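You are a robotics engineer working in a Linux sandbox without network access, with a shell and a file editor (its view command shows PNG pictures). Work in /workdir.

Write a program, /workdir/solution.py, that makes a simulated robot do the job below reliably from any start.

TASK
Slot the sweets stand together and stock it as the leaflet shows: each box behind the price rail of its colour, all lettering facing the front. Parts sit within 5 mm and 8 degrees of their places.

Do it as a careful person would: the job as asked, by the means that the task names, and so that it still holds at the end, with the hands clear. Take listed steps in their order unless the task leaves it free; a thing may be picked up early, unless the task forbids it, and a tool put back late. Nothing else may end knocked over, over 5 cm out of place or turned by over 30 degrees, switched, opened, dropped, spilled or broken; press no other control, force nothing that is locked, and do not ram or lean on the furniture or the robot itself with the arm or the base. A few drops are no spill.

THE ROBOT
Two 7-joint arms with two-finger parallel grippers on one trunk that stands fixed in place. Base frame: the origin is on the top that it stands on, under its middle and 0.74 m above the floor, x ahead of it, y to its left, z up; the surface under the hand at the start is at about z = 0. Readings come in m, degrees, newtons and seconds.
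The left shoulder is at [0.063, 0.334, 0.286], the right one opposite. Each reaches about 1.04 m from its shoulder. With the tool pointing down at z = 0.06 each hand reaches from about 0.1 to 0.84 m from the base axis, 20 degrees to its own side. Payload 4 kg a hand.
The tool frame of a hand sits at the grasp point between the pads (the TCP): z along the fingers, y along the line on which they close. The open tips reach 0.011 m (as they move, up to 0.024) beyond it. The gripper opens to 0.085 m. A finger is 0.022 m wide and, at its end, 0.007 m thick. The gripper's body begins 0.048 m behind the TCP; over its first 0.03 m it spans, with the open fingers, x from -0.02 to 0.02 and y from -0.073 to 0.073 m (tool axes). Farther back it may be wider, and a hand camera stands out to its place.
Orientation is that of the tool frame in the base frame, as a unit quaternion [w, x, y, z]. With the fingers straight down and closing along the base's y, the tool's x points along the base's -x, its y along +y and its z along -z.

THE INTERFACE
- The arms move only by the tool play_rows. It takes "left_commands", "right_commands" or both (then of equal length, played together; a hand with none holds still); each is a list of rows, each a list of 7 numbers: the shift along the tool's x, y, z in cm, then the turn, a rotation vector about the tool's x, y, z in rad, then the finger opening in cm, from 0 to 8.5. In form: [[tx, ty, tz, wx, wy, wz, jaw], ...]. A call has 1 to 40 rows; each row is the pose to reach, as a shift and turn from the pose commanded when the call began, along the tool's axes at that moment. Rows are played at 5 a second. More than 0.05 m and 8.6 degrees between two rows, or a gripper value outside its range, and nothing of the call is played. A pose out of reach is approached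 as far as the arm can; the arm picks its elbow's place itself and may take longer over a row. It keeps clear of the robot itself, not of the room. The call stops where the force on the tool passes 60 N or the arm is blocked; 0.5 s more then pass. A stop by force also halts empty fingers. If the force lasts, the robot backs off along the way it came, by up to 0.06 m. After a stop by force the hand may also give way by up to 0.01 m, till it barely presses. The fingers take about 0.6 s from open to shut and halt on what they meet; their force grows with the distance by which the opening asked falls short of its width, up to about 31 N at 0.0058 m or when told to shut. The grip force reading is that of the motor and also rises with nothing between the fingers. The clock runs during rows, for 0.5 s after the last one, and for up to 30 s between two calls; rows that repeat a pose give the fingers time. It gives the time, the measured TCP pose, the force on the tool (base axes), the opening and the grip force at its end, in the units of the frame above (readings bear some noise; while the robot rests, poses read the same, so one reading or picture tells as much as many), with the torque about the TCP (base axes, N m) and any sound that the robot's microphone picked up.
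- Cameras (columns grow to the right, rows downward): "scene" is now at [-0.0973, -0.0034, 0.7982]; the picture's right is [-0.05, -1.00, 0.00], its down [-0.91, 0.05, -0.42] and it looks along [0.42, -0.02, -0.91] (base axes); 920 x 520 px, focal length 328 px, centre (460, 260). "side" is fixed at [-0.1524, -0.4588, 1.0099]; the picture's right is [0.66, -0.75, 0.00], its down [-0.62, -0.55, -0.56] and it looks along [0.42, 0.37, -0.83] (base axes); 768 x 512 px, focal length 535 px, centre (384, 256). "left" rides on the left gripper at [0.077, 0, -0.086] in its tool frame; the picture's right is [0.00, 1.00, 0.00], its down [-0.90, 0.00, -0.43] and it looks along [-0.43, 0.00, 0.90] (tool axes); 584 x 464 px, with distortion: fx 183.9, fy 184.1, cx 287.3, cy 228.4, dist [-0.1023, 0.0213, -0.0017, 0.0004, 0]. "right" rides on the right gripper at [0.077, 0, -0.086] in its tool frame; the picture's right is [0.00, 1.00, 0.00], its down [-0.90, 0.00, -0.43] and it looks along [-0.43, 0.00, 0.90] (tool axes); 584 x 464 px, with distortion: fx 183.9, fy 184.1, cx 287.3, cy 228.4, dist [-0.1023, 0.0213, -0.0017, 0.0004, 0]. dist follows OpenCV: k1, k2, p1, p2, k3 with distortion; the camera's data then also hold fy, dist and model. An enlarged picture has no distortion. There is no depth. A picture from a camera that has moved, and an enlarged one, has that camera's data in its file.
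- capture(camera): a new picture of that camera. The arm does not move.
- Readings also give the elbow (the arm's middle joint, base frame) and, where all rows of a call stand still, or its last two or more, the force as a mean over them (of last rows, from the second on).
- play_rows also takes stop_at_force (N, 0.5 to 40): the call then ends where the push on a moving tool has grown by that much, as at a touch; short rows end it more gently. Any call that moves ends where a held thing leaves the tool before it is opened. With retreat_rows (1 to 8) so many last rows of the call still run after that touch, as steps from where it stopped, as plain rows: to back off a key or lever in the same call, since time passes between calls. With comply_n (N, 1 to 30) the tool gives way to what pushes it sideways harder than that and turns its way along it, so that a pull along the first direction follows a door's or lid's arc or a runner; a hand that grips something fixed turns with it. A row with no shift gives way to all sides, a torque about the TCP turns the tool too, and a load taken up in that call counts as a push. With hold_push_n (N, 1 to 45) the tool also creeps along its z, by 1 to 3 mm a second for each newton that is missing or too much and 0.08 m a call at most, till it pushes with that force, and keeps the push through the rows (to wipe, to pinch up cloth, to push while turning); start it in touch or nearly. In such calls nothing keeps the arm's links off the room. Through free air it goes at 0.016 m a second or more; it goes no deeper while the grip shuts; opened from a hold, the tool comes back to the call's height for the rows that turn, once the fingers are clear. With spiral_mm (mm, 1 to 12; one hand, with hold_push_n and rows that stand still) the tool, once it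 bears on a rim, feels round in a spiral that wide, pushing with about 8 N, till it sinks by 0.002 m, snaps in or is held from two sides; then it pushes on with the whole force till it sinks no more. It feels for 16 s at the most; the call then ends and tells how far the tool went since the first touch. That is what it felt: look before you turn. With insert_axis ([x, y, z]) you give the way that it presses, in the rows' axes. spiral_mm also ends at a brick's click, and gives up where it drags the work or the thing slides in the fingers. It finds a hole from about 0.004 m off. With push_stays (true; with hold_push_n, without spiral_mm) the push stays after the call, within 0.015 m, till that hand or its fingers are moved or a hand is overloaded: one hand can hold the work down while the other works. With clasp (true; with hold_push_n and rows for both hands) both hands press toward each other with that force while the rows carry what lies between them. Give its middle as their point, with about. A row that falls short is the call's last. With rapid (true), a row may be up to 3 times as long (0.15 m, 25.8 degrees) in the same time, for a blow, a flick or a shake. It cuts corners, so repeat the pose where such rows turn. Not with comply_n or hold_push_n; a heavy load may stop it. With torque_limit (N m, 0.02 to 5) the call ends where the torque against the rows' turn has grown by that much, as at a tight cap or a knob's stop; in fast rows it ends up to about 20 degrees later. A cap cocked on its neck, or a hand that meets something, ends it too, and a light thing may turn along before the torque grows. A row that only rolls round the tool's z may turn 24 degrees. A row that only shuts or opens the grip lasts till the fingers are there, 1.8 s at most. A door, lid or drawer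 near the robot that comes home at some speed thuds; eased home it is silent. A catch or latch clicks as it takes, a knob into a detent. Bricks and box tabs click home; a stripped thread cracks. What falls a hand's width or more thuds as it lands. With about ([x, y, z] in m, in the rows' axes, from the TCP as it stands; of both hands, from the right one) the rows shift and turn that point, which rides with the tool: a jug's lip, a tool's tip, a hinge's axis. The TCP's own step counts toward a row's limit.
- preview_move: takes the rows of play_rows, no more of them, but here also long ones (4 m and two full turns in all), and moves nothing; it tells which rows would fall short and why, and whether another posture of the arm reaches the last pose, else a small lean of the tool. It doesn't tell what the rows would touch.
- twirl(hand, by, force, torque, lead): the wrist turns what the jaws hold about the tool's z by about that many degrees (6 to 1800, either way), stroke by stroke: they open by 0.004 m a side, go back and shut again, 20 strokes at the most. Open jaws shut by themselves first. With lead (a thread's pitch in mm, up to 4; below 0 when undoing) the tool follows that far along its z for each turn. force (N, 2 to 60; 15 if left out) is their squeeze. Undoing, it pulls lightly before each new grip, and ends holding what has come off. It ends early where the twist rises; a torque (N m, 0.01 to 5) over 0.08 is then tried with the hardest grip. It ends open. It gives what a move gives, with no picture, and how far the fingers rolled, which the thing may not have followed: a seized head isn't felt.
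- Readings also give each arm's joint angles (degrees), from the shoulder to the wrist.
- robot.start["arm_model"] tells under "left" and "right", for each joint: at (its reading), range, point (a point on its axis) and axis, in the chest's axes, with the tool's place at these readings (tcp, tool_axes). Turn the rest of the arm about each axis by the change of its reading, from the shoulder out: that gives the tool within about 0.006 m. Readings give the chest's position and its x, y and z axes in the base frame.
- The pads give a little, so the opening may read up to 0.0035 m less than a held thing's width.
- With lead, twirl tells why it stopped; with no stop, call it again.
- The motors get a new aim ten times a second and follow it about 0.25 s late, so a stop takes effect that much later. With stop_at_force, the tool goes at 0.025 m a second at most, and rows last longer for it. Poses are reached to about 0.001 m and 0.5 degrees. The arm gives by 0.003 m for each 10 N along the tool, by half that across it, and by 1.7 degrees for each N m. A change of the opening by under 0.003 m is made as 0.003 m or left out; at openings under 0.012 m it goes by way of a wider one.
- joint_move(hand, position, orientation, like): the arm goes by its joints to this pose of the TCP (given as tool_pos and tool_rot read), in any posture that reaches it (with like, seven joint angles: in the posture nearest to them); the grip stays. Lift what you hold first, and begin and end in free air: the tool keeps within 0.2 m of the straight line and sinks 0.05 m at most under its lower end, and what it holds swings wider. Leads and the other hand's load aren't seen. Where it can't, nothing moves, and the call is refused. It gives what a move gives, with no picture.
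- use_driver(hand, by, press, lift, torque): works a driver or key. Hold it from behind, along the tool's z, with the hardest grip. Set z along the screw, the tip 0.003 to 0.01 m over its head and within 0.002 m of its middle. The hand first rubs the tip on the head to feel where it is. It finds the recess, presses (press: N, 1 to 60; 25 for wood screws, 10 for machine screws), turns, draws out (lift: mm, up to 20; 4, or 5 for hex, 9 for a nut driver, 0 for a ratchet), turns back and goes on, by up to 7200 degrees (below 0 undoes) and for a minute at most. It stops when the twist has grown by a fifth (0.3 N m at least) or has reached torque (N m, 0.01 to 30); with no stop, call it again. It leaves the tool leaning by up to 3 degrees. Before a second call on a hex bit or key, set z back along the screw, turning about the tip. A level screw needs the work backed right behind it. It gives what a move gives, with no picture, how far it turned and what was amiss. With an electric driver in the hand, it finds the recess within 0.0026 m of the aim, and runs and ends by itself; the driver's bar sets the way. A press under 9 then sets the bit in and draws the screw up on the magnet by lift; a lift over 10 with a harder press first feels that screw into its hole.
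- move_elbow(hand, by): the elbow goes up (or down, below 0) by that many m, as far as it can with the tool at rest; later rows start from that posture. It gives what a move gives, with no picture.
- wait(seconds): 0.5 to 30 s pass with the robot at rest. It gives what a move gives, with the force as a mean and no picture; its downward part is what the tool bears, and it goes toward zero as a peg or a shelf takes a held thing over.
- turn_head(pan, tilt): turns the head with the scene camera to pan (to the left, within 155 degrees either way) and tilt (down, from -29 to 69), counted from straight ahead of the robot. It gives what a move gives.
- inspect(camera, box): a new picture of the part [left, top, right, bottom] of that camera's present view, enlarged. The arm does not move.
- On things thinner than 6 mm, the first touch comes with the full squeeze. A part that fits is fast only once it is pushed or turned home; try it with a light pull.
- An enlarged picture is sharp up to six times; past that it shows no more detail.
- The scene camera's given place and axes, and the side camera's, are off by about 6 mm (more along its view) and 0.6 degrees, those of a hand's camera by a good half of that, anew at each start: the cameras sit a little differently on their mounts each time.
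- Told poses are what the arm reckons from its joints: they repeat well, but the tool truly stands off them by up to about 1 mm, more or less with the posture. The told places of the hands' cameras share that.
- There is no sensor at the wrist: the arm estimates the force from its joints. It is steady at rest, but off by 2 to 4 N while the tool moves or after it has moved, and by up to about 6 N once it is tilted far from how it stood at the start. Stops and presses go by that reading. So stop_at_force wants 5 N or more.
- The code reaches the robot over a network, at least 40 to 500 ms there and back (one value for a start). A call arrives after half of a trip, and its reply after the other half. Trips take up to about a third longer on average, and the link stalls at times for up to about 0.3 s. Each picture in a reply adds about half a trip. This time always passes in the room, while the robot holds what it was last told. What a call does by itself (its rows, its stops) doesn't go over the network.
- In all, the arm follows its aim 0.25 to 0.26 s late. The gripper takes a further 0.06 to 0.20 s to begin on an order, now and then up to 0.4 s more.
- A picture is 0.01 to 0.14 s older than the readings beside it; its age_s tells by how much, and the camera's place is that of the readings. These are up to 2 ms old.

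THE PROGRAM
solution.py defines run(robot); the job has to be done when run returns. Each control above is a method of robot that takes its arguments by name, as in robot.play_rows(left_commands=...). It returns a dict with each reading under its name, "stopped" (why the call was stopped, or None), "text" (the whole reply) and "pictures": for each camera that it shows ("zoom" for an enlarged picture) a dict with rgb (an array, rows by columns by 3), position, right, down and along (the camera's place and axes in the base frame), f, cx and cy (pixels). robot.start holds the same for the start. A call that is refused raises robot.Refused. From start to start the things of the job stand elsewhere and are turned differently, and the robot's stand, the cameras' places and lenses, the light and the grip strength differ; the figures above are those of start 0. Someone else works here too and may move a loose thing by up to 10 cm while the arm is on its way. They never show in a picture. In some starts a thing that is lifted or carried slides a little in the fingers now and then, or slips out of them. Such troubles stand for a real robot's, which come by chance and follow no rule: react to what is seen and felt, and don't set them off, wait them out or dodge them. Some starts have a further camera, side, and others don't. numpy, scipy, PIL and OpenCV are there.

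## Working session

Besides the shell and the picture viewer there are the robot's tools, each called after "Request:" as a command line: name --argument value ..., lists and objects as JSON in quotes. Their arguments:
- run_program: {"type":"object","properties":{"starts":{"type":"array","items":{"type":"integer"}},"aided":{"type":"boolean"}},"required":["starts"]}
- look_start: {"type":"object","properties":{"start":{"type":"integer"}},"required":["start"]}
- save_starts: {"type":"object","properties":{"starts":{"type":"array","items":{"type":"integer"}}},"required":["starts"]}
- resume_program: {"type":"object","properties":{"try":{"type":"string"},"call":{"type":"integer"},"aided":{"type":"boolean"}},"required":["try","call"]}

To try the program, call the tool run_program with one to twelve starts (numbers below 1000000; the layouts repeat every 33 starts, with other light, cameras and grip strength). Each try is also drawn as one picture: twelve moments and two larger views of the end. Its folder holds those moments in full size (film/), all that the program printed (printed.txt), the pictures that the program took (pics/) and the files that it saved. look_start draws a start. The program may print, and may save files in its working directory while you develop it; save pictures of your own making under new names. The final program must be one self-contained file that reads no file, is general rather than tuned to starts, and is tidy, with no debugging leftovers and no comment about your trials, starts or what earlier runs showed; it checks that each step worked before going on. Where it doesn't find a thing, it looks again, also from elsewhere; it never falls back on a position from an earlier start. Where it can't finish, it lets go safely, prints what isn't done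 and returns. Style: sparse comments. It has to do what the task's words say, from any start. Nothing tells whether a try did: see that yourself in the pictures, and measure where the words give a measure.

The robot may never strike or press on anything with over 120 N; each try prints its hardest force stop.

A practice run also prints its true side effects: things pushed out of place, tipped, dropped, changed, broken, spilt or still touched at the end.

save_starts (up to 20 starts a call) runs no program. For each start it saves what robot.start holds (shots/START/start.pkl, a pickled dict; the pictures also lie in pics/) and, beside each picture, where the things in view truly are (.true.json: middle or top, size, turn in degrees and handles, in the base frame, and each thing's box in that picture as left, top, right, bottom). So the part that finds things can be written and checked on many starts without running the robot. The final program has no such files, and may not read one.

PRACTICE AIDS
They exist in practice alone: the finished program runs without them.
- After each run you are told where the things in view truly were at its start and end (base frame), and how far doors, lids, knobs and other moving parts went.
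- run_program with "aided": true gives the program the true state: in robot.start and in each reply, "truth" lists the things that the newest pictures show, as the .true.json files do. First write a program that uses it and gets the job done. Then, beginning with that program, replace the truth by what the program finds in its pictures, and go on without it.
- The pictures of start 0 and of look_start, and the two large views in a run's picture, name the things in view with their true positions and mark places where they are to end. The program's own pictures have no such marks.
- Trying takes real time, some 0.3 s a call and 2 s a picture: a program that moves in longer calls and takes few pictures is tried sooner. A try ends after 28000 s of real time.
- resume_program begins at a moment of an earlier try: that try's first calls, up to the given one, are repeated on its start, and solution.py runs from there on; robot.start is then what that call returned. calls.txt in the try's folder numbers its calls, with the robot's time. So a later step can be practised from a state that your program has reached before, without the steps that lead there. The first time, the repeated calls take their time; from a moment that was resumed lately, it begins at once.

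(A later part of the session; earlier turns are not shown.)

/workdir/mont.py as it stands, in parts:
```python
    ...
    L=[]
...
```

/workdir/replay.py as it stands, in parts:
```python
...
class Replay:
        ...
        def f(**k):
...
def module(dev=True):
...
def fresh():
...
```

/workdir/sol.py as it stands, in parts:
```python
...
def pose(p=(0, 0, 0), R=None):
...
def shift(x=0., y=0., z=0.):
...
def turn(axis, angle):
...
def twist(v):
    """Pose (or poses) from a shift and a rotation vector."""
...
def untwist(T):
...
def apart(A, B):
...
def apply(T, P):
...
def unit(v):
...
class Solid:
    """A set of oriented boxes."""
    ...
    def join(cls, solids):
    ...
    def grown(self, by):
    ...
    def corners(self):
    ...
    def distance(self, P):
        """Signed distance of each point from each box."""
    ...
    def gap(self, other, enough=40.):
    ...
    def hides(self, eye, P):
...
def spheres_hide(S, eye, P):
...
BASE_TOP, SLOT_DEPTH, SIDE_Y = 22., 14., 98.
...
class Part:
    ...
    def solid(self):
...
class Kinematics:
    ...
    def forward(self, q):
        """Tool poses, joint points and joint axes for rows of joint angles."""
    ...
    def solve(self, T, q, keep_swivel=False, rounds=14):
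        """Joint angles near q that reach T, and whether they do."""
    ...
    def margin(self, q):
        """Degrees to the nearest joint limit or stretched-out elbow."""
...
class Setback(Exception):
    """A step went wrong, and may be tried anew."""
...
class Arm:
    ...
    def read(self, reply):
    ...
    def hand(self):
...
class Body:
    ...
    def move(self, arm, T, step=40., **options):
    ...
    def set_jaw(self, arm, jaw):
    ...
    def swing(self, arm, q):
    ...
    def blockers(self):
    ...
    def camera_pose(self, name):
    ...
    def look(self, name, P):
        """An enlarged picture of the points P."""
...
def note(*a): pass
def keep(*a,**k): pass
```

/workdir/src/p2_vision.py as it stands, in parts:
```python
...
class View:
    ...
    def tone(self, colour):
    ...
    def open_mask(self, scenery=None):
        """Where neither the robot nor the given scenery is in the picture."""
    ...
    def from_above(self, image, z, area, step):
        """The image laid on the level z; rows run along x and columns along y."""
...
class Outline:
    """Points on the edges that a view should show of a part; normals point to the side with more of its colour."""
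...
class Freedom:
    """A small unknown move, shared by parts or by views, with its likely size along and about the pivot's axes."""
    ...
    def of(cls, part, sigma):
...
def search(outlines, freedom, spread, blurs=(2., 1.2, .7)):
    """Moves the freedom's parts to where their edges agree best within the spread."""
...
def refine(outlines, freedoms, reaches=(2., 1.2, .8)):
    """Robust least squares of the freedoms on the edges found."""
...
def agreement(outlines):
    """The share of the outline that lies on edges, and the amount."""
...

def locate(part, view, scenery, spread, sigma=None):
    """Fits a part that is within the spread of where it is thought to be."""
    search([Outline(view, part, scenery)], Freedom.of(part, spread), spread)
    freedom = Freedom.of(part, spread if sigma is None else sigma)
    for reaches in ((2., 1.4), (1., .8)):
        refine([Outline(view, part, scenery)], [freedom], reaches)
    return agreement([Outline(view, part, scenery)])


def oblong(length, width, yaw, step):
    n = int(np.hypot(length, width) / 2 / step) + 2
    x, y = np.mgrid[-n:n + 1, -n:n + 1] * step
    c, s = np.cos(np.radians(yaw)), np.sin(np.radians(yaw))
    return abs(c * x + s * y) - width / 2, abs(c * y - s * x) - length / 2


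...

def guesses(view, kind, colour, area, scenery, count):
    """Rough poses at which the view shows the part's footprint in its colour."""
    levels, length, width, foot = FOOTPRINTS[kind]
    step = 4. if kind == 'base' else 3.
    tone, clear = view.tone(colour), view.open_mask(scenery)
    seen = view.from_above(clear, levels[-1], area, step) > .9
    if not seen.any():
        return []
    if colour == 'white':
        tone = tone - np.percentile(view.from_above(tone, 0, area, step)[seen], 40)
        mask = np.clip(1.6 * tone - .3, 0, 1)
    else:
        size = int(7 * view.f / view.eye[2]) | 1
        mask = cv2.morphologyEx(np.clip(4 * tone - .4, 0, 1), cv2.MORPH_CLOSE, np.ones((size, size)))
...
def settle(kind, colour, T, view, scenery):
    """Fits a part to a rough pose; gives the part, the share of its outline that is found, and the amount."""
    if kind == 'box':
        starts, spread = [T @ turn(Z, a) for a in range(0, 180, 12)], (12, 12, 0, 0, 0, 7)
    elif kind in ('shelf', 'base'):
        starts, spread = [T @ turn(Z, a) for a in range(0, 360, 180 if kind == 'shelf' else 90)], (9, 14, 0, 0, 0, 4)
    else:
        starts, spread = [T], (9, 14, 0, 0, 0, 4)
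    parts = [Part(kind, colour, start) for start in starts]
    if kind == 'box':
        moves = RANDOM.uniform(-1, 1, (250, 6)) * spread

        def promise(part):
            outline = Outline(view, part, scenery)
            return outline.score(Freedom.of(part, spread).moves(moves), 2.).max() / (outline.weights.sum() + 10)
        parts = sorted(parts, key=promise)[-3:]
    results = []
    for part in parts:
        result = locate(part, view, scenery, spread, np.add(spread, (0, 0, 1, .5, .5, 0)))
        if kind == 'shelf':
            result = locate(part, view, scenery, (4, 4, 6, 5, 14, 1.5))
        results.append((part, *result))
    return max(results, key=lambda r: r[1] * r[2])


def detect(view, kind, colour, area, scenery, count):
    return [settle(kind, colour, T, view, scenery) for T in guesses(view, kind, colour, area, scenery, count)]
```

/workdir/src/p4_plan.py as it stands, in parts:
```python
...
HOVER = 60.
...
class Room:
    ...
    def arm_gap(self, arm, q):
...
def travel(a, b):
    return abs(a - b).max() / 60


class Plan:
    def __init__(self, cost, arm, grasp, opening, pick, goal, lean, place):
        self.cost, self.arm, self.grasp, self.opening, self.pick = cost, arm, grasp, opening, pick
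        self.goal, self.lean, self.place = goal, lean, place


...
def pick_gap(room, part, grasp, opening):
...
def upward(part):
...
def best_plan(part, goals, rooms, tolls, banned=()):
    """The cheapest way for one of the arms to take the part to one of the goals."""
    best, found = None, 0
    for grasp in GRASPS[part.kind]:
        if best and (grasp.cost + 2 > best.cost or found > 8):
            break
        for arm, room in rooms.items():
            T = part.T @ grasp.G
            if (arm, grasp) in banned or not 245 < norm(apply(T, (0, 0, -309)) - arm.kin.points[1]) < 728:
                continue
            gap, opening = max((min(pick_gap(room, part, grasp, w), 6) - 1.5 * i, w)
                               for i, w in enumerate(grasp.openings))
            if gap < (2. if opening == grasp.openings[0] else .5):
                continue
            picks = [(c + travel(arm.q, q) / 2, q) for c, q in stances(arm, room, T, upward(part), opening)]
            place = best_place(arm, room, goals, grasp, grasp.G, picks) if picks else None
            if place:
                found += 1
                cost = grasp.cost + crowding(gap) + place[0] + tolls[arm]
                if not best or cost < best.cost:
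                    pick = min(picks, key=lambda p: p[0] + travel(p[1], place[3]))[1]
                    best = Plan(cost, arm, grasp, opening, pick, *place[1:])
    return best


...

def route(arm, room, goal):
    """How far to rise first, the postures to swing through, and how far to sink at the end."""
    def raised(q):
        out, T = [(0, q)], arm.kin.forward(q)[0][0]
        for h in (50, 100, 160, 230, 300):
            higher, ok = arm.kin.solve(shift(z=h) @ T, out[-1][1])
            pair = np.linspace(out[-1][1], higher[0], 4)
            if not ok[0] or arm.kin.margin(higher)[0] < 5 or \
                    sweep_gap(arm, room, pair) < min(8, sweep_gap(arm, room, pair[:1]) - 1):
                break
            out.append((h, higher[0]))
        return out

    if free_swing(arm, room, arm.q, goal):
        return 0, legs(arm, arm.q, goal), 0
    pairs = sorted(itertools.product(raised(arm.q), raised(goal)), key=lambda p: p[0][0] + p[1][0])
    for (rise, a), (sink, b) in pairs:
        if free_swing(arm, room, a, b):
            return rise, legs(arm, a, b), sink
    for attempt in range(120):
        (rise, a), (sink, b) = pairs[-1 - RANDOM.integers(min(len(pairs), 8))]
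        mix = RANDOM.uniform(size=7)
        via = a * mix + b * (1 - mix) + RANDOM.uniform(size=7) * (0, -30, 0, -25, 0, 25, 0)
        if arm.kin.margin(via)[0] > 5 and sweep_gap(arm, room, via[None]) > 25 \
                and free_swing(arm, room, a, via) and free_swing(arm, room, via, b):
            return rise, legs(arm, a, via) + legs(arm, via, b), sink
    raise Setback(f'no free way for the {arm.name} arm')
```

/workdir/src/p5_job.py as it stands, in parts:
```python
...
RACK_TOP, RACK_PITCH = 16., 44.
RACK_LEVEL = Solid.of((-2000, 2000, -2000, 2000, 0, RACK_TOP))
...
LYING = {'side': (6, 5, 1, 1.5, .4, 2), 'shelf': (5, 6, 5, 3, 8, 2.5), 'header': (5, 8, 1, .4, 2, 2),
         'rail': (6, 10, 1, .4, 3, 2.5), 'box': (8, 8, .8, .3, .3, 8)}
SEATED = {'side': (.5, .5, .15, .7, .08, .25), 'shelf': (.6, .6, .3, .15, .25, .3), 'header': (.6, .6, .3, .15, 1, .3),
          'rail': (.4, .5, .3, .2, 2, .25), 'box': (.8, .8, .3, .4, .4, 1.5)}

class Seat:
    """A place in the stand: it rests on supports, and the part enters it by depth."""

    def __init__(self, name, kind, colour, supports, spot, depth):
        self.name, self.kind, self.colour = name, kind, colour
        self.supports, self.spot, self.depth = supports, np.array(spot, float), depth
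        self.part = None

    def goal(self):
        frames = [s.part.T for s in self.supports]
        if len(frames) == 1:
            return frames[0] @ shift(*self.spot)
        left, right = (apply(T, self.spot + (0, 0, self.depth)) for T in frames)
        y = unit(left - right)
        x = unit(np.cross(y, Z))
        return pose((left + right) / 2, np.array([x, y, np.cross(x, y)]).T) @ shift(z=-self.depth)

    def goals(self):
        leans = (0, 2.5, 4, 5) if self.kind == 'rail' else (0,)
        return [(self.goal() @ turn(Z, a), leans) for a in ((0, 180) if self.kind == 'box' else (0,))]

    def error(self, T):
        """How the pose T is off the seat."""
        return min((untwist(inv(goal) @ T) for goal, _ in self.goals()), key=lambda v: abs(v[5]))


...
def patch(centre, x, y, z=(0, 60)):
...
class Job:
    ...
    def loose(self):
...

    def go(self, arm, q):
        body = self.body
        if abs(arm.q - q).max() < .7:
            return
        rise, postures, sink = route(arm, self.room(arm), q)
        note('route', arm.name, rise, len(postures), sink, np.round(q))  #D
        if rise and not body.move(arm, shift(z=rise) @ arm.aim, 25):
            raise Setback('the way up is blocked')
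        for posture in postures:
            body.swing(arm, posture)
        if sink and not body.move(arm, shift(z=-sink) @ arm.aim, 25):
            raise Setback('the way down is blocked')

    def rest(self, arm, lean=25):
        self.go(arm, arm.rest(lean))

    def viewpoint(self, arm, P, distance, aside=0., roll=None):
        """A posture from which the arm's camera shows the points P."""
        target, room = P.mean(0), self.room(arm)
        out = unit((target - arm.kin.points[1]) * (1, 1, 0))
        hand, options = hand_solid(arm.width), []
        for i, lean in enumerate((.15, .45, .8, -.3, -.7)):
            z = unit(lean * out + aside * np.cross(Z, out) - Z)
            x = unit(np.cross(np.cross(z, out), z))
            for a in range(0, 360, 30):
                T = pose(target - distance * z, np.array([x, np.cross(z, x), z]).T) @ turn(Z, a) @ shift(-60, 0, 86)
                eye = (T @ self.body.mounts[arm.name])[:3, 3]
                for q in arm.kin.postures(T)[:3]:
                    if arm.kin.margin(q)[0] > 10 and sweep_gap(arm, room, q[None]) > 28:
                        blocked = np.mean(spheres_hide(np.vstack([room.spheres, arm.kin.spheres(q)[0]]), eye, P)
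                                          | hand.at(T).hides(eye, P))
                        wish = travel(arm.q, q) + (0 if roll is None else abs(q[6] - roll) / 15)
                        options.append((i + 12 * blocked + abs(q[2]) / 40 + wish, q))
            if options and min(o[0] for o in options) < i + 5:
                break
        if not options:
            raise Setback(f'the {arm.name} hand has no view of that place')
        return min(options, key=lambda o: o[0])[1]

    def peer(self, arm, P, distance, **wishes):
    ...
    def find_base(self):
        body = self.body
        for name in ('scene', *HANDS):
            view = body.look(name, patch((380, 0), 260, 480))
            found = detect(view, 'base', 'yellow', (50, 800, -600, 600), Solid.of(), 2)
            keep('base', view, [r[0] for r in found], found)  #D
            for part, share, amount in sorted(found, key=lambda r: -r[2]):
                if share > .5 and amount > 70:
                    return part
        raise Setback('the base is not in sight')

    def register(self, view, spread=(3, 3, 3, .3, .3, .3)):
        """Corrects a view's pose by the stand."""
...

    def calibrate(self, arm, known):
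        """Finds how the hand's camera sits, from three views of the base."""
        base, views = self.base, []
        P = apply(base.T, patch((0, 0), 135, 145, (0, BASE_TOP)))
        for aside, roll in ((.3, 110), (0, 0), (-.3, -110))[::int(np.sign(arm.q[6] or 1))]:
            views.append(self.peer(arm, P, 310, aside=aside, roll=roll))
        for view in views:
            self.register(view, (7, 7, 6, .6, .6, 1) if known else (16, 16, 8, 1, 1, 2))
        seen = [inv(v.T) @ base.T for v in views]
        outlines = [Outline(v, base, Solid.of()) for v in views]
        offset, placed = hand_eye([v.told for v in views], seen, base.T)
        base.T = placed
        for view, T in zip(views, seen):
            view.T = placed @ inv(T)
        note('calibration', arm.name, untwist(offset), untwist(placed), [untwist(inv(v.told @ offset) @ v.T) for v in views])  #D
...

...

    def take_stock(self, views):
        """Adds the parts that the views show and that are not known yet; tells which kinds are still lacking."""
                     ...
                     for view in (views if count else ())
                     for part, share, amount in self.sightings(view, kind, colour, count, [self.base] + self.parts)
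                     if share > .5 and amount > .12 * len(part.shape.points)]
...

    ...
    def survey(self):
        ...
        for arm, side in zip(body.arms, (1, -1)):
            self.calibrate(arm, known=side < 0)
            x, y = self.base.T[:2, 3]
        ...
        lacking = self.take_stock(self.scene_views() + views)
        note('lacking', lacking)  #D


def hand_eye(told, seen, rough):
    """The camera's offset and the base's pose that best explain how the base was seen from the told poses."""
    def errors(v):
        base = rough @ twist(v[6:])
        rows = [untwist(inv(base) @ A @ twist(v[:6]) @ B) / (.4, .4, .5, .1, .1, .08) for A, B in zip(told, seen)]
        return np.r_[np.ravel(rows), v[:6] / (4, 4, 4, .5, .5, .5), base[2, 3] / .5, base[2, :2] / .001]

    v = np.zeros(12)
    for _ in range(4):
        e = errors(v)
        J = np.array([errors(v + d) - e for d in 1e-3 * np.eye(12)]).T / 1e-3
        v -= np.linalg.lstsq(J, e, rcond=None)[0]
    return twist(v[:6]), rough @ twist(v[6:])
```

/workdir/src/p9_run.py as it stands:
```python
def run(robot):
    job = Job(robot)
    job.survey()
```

View /workdir/m.png

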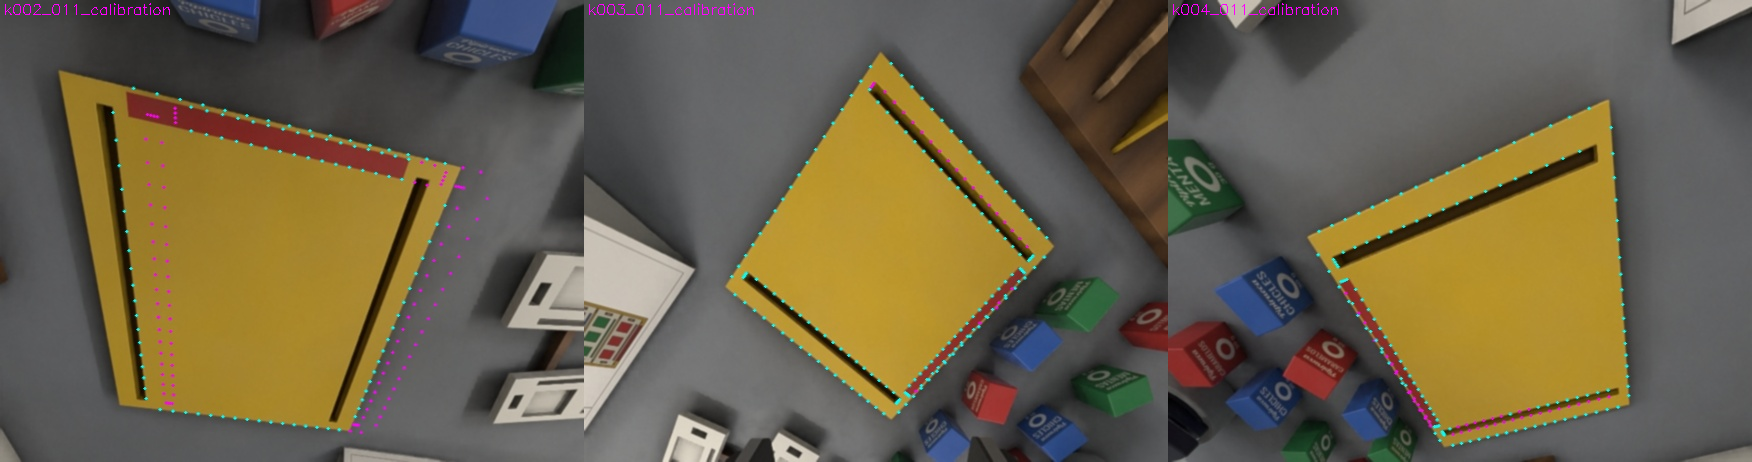

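```bash
cd /workdir/src && cat > ../ed.py <<'E'
def edit(path,*pairs):
    s=open(path).read()
    for a,b in zip(pairs[::2],pairs[1::2]):
        if isinstance(a,tuple):
            assert s.count(a[0])==1,(a[0],s.count(a[0])); i=s.index(a[0]); j=s.index(a[1],i+1) if a[1] else len(s); s=s[:i]+b+s[j:]
        else:
            assert s.count(a)==1,(a,s.count(a)); s=s.replace(a,b)
    open(path,'w').write(s)
E
cd /workdir && python3 - <<'E'
from ed import edit
edit('src/p2_vision.py',
("def locate(","def oblong"),'''def locate(part, view, scenery, spread, sigma=None):
    """Fits a part that is within the spread of where it is thought to be."""
    freedom = Freedom.of(part, spread if sigma is None else sigma)
    search([Outline(view, part, scenery)], freedom, spread)
    for reaches in ((2., 1.4), (1., .8)):
        refine([Outline(view, part, scenery)], [freedom], reaches)
    return agreement([Outline(view, part, scenery)])


''',
"def guesses(view, kind, colour, area, scenery, count):","def guesses(view, kind, colour, area, ignored, count):",
"view.open_mask(scenery)\n","view.open_mask(ignored)\n",
"np.add(spread, (0, 0, 1, .5, .5, 0))","np.add(spread, (0, 0, 1, .15, .15, 0))",
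("def detect(",None),'''def detect(view, kind, colour, area, scenery, ignored, count):
    return [settle(kind, colour, T, view, scenery) for T in guesses(view, kind, colour, area, ignored, count)]
''')
edit('src/p4_plan.py',
"    return abs(a - b).max() / 60","    return abs(a - b).max() / 50",
"def route(arm",'''def glide(arm, room, postures):
    """Rows that follow the swing through the postures, if the arm would keep a fit posture on them."""
    stops = [arm.q, *postures]
    q = np.vstack([np.linspace(a, b, int(abs(a - b).max() * 2) + 2) for a, b in zip(stops, stops[1:])])
    T = arm.kin.forward(q)[0]
    turns = Rotation.from_matrix(T[:-1, :3, :3].transpose(0, 2, 1) @ T[1:, :3, :3]).magnitude()
    done = np.cumsum(np.r_[0, np.maximum(norm(np.diff(T[:, :3, 3], axis=0), axis=1) / 40, np.degrees(turns) / 7.2)])
    n = int(np.ceil(done[-1]))
    picks = np.searchsorted(done, done[-1] * (np.arange(n) + .5) / n).tolist() + [len(q) - 1]
    way = [arm.q]
    for i in picks:
        nearest, ok = arm.kin.solve(T[i], way[-1])
        if not ok[0]:
            return None
        way.append(nearest[0])
    way = np.array(way)
    if abs(way[-1] - q[-1]).max() < 22 and arm.kin.margin(way).min() > 12 and abs(np.diff(way, axis=0)).max() < 16 \\
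            and room.arm_gap(arm, way) > 35:
        return list(T[picks])
    return None


def route(arm''',
"def __init__(self, cost, arm, grasp, opening, pick, goal, lean, place):\n","def __init__(self, cost, part, arm, grasp, opening, pick, goal, lean, place):\n        self.part = part\n",
"Plan(cost, arm, grasp","Plan(cost, part, arm, grasp")
edit('src/p5_job.py',
("    def go(self","    def viewpoint"),'''    def go(self, arm, q):
        body, room = self.body, self.room(arm)
        if abs(arm.q - q).max() < 22 and sum(apart(arm.T, arm.kin.forward(q)[0][0])) < 4:
            return
        rise, postures, sink = route(arm, room, q)
        if rise and not body.move(arm, shift(z=rise) @ arm.aim, 30):
            raise Setback('the way up is blocked')
        rows = glide(arm, room, postures)
        note('route', arm.name, rise, len(postures), sink, np.round(q), 'rows %d' % len(rows) if rows else 'joints')  #D
        if not rows:
            for posture in postures:
                body.swing(arm, posture)
        elif not body.play(arm, rows):
            raise Setback('the way is blocked')
        if sink and not body.move(arm, shift(z=-sink) @ arm.aim, 25):
            raise Setback('the way down is blocked')

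    def rest(self, arm, lean=25):
        self.go(arm, arm.rest(lean))

''',
"(50, 800, -600, 600), Solid.of(), 2)","(50, 800, -600, 600), Solid.of(), None, 2)",
("    def calibrate(","    def take_stock"),'''    def calibrate(self, arm):
        """Finds how the hand's camera sits, from three views of the base."""
        x, y = self.base.T[:2, 3]
        P = apply(self.base.T, patch((0, 0), 135, 145, (0, BASE_TOP)))
        told, seen = [], []
        for aside, roll in ((.3, 85), (0, 0), (-.3, -85))[::int(np.sign(arm.q[6] or 1))]:
            view = self.peer(arm, P, 310, aside=aside, roll=roll)
            for base, *_ in detect(view, 'base', 'yellow', (x - 250, x + 250, y - 250, y + 250), Solid.of(), None, 1):
                share, amount = locate(base, view, Solid.of(), (2, 2, 4, .6, .6, .4), (4, 4, 8, 1.5, 1.5, 1))
                keep('calibration', view, [base], (share, amount))  #D
                if share > .62 and apart(base.T, self.base.T)[1] < 10:
                    told.append(view.told)
                    seen.append(inv(view.T) @ base.T)
        if len(seen) < 3:
            raise Setback(f'the {arm.name} camera does not show the base well')
        self.body.cameras[arm.name].offset, self.base.T = hand_eye(told, seen, self.base.T)
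        note('calibration', arm.name, untwist(self.body.cameras[arm.name].offset), untwist(self.base.T), [untwist(inv(self.base.T) @ A @ self.body.cameras[arm.name].offset @ B) for A, B in zip(told, seen)])  #D

    def sightings(self, view, kind, colour, count):
        x, y = self.base.T[:2, 3]
        known = [self.base] + self.parts
        scenery = Solid.join([p.solid() for p in known] + [RACK_LEVEL] * (kind in ('header', 'rail', 'side')))
        if kind == 'side':
            slots = () if self.rack is None else (self.rack @ shift(RACK_PITCH * i, 0, 6) for i in (1, 2))
            return [settle(kind, colour, T @ turn(Z, a), view, scenery) for T in slots for a in (-90, 90)]
        ignored = Solid.join(p.solid() for p in known if p.colour == colour or (p.kind, colour) == ('header', 'red'))
        return detect(view, kind, colour, (-160, x + 150, y - 640, y + 640), scenery, ignored, count + 1)

''',
"self.sightings(view, kind, colour, count, [self.base] + self.parts)","self.sightings(view, kind, colour, count)",
"self.calibrate(arm, known=side < 0)","self.calibrate(arm)",
"        note('lacking', lacking)  #D\n",'''        note('lacking', lacking)  #D
        self.clutter = np.vstack([self.timber(view) for view in views])

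    def timber(self, view):
        """Points of the wooden frame that the shelves lie on."""
        shelves = Solid.join(p.solid() for p in self.loose() if p.kind == 'shelf')
        if not len(shelves.c):
            return np.zeros((0, 3))
        (x0, y0, _), (x1, y1, _) = shelves.corners().min(0) - 40, shelves.corners().max(0) + 40
        wood = view.from_above(view.tone('tan') * view.open_mask(self.scenery()), 11, (x0, x1, y0, y1), 3.) > .22
        i, j = np.nonzero(cv2.morphologyEx(np.uint8(wood), cv2.MORPH_OPEN, np.ones((2, 2), np.uint8), anchor=(0, 0)))
        P = np.c_[x0 + 3. * i, y0 + 3. * j, np.full(len(i), 9.)]
        return P[shelves.distance(P).min(0) < 40]

    # ------------------------------------------------------------ taking a part

    def shown(self, name, P):
        """Those of the points that the robot doesn't hide from the camera."""
        hands, arms = self.body.blockers()
        eye = self.body.camera_pose(name)[:3, 3]
        seen = ~(hands.hides(eye, P) | spheres_hide(arms, eye, P))
        return P[seen] if seen.sum() > 3 else P

    def track(self, part, view):
        before = part.T
        share, amount = locate(part, view, self.scenery(part), LYING[part.kind])
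        note('  track', part, np.round((share, amount), 2), untwist(inv(before) @ part.T))  #D
        if share < .5:
            part.T = before
        return share >= .5

    def plan(self, seat, banned):
        parts = [p for p in self.loose() if (p.kind, p.colour) == (seat.kind, seat.colour)]
        arms = self.body.arms
        tolls = {arm: 3. * (self.body.other(arm).T[2, 3] < 500) for arm in arms}
        for lean in (25, 55):
            plans = [best_plan(part, seat.goals(), {a: self.room(a, part, other=self.body.other(a).rest(lean))
                                                    for a in arms}, tolls, banned) for part in parts]
            if any(plans):
                return min(filter(None, plans), key=lambda p: p.cost), lean
        raise Setback(f'no way to bring a {seat.colour} {seat.kind} to its place')

    def fetch(self, seat):
        body, banned = self.body, set()
        for _ in range(6):
            plan, lean = self.plan(seat, banned)
            arm, part, grasp = plan.arm, plan.part, plan.grasp
            note('plan', seat.name, arm.name, 'cost %.1f' % plan.cost, 'at', np.round(untwist(part.T)), 'G', np.round(grasp.G[:3, 3]), np.round(grasp.G[:3, 2], 2), np.round(grasp.G[:3, 0], 1), plan.opening, plan.lean, lean)  #D
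            self.rest(body.other(arm), lean)
            body.set_jaw(arm, plan.opening)
            self.go(arm, plan.pick)
            expected = part.T
            near = [p for p in self.loose() if p is not part and p.solid().gap(part.solid(), 70.) < 70]
            view = body.look(arm.name, self.shown(arm.name, np.vstack(
                [apply(part.T, part.shape.points), patch((part.T @ grasp.G)[:3, 3], 70, 70)])))
            found = self.track(part, view)
            for other in near:
                if len(Outline(view, other, self.scenery(other)).points) > .15 * len(other.shape.points):
                    self.track(other, view)
            keep('pick', view, [part] + near, None, self)  #D
            if not found:
                raise Setback(f'the {part} is not where it was')
            moved, turned = apart(expected, part.T)
            if moved > 20 or turned > 15 or pick_gap(self.room(arm, part), part, grasp, plan.opening) < 1.5:
                continue
            if not body.reaches(arm, part.T @ grasp.G):
                banned.add((arm, grasp))
                continue
            self.take(arm, part, grasp)
            return plan
        raise Setback(f'no hold on a {seat.colour} {seat.kind}')

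    def take(self, arm, part, grasp):
        body, T, up = self.body, part.T @ grasp.G, upward(part)
        body.move(arm, pose(48 * up) @ T)
        body.move(arm, T, 5., stop_at_force=9)
        note('  at grasp', untwist(inv(T) @ arm.T), arm.force)  #D
        if (arm.T - T)[:3, 3] @ up > 3:
            body.move(arm, pose(HOVER * up) @ T)
            raise Setback(f'the fingers met something on their way to the {part}')
        body.set_jaw(arm, grasp.width - 3.2 if part.kind == 'box' else 0)
        note('  gripped', round(arm.width, 1), arm.force, untwist(inv(T) @ arm.T))  #D
        if not -2.5 < arm.width - grasp.width < 2:
            body.set_jaw(arm, grasp.openings[-1])
            body.move(arm, pose(HOVER * up) @ T)
            raise Setback(f'the fingers did not close on the {part}')
        off = untwist(inv(arm.T) @ T)
        arm.held, arm.held_width = part, arm.width
        arm.grip = twist(off * (1, 0, 1, 0, 1, 0)) @ inv(grasp.G)
        body.play(arm, [pose(h * up) @ arm.aim for h in (3, 9, 18, 32, 48, HOVER)])

    # ------------------------------------------------------------ putting it in its place

    def witness(self, arm, P):
        """A second view of the points, from the head or from the other hand."""
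        names = ('scene', self.body.other(arm).name)
        scenery = self.scenery(arm.held)

        def worth(name):
            hands, arms = self.body.blockers()
            T = self.body.camera_pose(name)
            inside = unit(apply(inv(T), P))[:, 2] > .65
            return np.mean(inside & ~Solid.join([hands, scenery]).hides(T[:3, 3], P) & ~spheres_hide(arms, T[:3, 3], P))
        name = max(names, key=worth)
        if worth(name) < .15:
            return []
        view = self.body.look(name, np.vstack([P, self.base.solid().corners()]))
        share, amount = self.register(view, (4, 4, 4, .3, .3, .4))
        note('  witness', name, np.round((worth(name), share, amount), 2))  #D
        return [view] if share > .45 and amount > 40 else []

    def sight(self, arm, seat, part, first):
        """Measures the part, held or let go, together with the stand."""
        own = apply(part.T, part.shape.points)
        around = apply(seat.goal(), part.shape.solid.grown(14).corners())
        near = [apply(s.part.T, s.part.shape.points) for s in seat.supports]
        view = self.body.look(arm.name, self.shown(arm.name, np.vstack([own, around, *near])))
        stand = [p for p in self.stand() if p is not part]
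        firm = [p for p in stand if p.kind in ('base', 'side', 'shelf')]
        whole = Freedom(stand + [part] * (arm.held is None), (2, 2, 1.5, .15, .15, .3), self.base.T)
        before = {p: p.T for p in stand + [part]}  #D
        if first:
            search([Outline(view, p, self.scenery(p)) for p in firm], whole, (4, 4, 2.5, .2, .2, .6), (1.5, .8))
            refine([Outline(view, p, self.scenery(p)) for p in firm], [whole])
        views = [view] + (self.witness(arm, own) if first and part.kind in ('side', 'header', 'rail') else [])
        if arm.held:
            play = Freedom([part], (2, .5, 2.5, .5, 1.5, .4) if first else (.5, .2, .5, .2, .4, .15),
                           arm.T @ shift(z=12))
            spread = (5, 1.2, 7, .8, 4, .7)
        else:
            play = Freedom([part], np.multiply(SEATED[part.kind], (2, 2, 6, 3, 2, 2)))
            spread = 2 * play.sigma
        search([Outline(v, part, self.scenery(part)) for v in views], play, spread, (1.5, .9, .5))
        freedoms = [whole, play] + [Freedom([v], (3, 3, 3, .2, .2, .2)) for v in views[1:]]
        freedoms += [Freedom([s.part], SEATED[s.kind]) for s in seat.supports if s.kind != 'base']
        for reaches in ((1.5, 1.), (.7, .5)):
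            refine([Outline(v, p, self.scenery(p)) for v in views for p in firm + [part]], freedoms, reaches)
        if arm.held:
            arm.grip = inv(arm.T) @ part.T
        share = agreement([Outline(v, part, self.scenery(part)) for v in views])[0]
        note('  sight', 'whole', whole.v, 'play', play.v, 'supports', [f.v for f in freedoms[1 + len(views):]], 'error', seat.error(part.T))  #D
        for v in views: keep('sight', v, firm + [part], (*agreement([Outline(v, part, self.scenery(part))]), *agreement([Outline(v, p, self.scenery(p)) for p in firm])), self)  #D
        return share

    def align(self, arm, target):
        """Brings the held part's foot over its seat, by the arm's own readings."""
        part = arm.held
        foot = part.shape.solid.corners()
        foot = foot[foot[:, 2] < 1]
        self.body.move(arm, target @ inv(arm.grip), 20)
        for _ in range(4):
            off = abs(apply(inv(target) @ part.T, foot) - foot)[:, :2].max(0)
            note('    align', untwist(inv(target) @ part.T), off)  #D
            if (off < FIT[part.kind]).all():
                return
            v = untwist(inv(part.T) @ target) * (.8, .8, .6, .3, .3, .8)
            self.body.move(arm, part.T @ twist(v) @ inv(part.T) @ arm.aim)

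    def insert(self, arm, seat, lean):
        body, part = self.body, arm.held
        for attempt in range(7):
            goal = min((g for g, _ in seat.goals()), key=lambda g: apart(g, part.T)[1]) @ turn(Y, -lean)
            mouth = shift(z=seat.depth + 3) @ goal
            if attempt == 0:
                body.move(arm, shift(z=(part.T - goal)[2, 3]) @ goal @ inv(arm.grip))
                body.move(arm, mouth @ inv(arm.grip), 15)
                self.sight(arm, seat, part, False)  #D
                goal = min((g for g, _ in seat.goals()), key=lambda g: apart(g, part.T)[1]) @ turn(Y, -lean)  #D
                mouth = shift(z=seat.depth + 3) @ goal  #D
            self.align(arm, mouth)
            for force in (6, 12):
                body.move(arm, shift(z=-seat.error(part.T)[2] - 3.5) @ arm.aim, 1.6, stop_at_force=force)
                note('  pushed', seat.error(part.T), arm.force, untwist(inv(arm.aim) @ arm.T))  #D
                high = seat.error(part.T)[2]
                if high < 1.5 or high > seat.depth - 3:
                    break
            if high < 2.5:
                return
            self.sight(arm, seat, part, False)  #D
            body.move(arm, shift(z=seat.depth + 4 - high) @ arm.aim)
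            self.sight(arm, seat, part, True)
        raise Setback(f'the {seat.name} does not go in')

    def place(self, seat, plan):
        body, arm, part = self.body, plan.arm, plan.part
        hover = plan.goal @ shift(-18 * (part.kind == 'shelf'), 0, HOVER) @ turn(Y, -plan.lean) @ inv(arm.grip)
        self.go(arm, arm.kin.solve(hover, plan.place)[0][0])
        self.sight(arm, seat, part, True)
        self.insert(arm, seat, plan.lean)
        arm.held = None
        body.set_jaw(arm, plan.grasp.release)
        body.play(arm, [shift(z=h) @ arm.aim for h in (6, 18, 38, HOVER)])
        part.seat, seat.part = seat, part
        part.T = min((g for g, _ in seat.goals()), key=lambda g: apart(g, part.T)[1])
        self.sight(arm, seat, part, True)
        note('PLACED', seat.name, seat.error(part.T))  #D
''',
"class Seat:","FIT = {'side': (.8, .4), 'shelf': (.9, .45), 'header': (.9, .7), 'rail': (.35, .5), 'box': (.7, .7)}\n\n\nclass Seat:")
open('src/p9_run.py','w').write('''def run(robot):
    job = Job(robot)
    job.survey()
    for seat in job.seats:
        job.place(seat, job.fetch(seat))
''')
E
cat > t_stock.py <<'E'
import replay,sys,pickle,os,numpy as np
d=os.path.abspath(sys.argv[1]); replay.fresh(); m=replay.module()
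V,body=replay.views(m,d)
job=m.Job(replay.Replay(d)); job.body=body
b=m.detect(V[0][2],'base','yellow',(50,800,-600,600),m.Solid.of(),None,1)[0][0]; job.base=b
for h in m.HANDS:
    told,seen=[],[]; x,y=b.T[:2,3]
    for n,c,v in [w for w in V if w[1]==h][:3]:
        base=m.detect(v,'base','yellow',(x-250,x+250,y-250,y+250),m.Solid.of(),None,1)[0][0]
        print(m.locate(base,v,m.Solid.of(),(2,2,4,.6,.6,.4),(4,4,8,1.5,1.5,1)))
        told.append(v.told); seen.append(m.inv(v.T)@base.T)
    off,b.T=m.hand_eye(told,seen,b.T); print(m.untwist(off),m.untwist(b.T),[m.untwist(m.inv(b.T)@A@off@B) for A,B in zip(told,seen)])
    for n,c,v in V:
        if c==h: v.T=v.told@off
vs=[v for n,c,v in V if c=='scene'][1:3]
for v in vs: print(job.register(v,(14,14,8,.6,.6,1.5)))
vs+=[[w[2] for w in V if w[1]==h][3] for h in m.HANDS]
print(job.take_stock(vs)); print([len(job.timber(v)) for v in vs])
print(open('log.txt').read())
E
python3 t_stock.py runs/007_start0 | grep -v keep; python3 t_stock.py runs/007_start4 | grep -v keep; python3 mont.py 2 1 out/*stock.jpg
```

```text
(np.float64(0.9466108020629972), np.float64(168.1180784463883))
(np.float64(0.8993844427348335), np.float64(148.93806371688845))
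(np.float64(0.7714676657700774), np.float64(125.28634892106058))
[ 1.82 -1.4  -0.2   0.17  0.04  0.52] [366.2  -41.07   0.08   0.02   0.06  -0.17] [array([-0.04,  0.1 , -0.11, -0.03,  0.07, -0.01]), array([ 0.11, -0.03, -0.09,  0.05,  0.11,  0.01]), array([-0.07, -0.07,  0.27,  0.04,  0.01, -0.01])]
(np.float64(0.9412847859365449), np.float64(167.17217798233037))
(np.float64(0.8173647863721406), np.float64(141.2406350851059))
(np.float64(0.7591618691089649), np.float64(125.7172055244446))
[-0.68  3.21 -2.62  0.3   0.02 -0.25] [366.49 -40.03  -0.02  -0.02   0.07  -0.02] [array([ 0.08, -0.01,  0.09, -0.03,  0.07, -0.  ]), array([-0.12, -0.05, -0.13, -0.12, -0.  , -0.  ]), array([0.04, 0.07, 0.02, 0.09, 0.16, 0.01])]
(np.float64(0.93838260107832), np.float64(189.92863845825195))
(np.float64(0.9312261316498277), np.float64(188.48016904592512))
[]
(np.float64(0.8457749508285293), np.float64(140.06033185720446))
(np.float64(0.9003904117271303), np.float64(155.58746314644813))
(np.float64(0.9223548359294454), np.float64(157.1692640423775))
[-0.83 -1.85 -2.53 -0.5  -0.08  0.36] [417.55 161.26   0.02   0.05   0.03   0.07] [array([-0.05, -0.02, -0.07,  0.1 ,  0.05, -0.01]), array([-0.01, -0.03,  0.11,  0.05,  0.05,  0.01]), array([ 0.06,  0.05, -0.01,  0.01, -0.01,  0.  ])]
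(np.float64(0.7211491417098831), np.float64(131.24914379119872))
(np.float64(0.8706837469987847), np.float64(150.45415148139))
(np.float64(0.93968053363465), np.float64(166.88726277351384))
[-1.72  2.55 -0.05  0.08  0.13 -0.32] [416.7  160.15  -0.04   0.03  -0.01   0.29] [array([ 0.03, -0.03, -0.06,  0.04,  0.01,  0.  ]), array([ 0.01,  0.08,  0.05, -0.04, -0.02, -0.03]), array([-0.04, -0.05, -0.03,  0.07, -0.02,  0.02])]
(np.float64(0.8764208224530404), np.float64(182.2955310702324))
(np.float64(0.9064617078464766), np.float64(188.54403523206713))
[]Traceback (most recent call last):
  File "/workdir/t_stock.py", line 18, in <module>
    print(job.take_stock(vs)); print([len(job.timber(v)) for v in vs])
                                          ~~~~~~~~~~^^^
  File "/tmp/solm.py", line 1323, in timber
    wood = view.from_above(view.tone('tan') * view.open_mask(self.scenery()), 11, (x0, x1, y0, y1), 3.) > .22
                           ~~~~~~~~~~~~~~~~~^~~~~~~~~~~~~~~~~~~~~~~~~~~~~~~~
ValueError: operands could not be broadcast together with shapes (520,920) (522,918) 
Traceback (most recent call last):
  File "/workdir/t_stock.py", line 18, in <module>
    print(job.take_stock(vs)); print([len(job.timber(v)) for v in vs])
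                                          ~~~~~~~~~~^^^
  File "/tmp/solm.py", line 1323, in timber
    wood = view.from_above(view.tone('tan') * view.open_mask(self.scenery()), 11, (x0, x1, y0, y1), 3.) > .22
                           ~~~~~~~~~~~~~~~~~^~~~~~~~~~~~~~~~~~~~~~~~~~~~~~~~
ValueError: operands could not be broadcast together with shapes (520,920) (522,918) 
```

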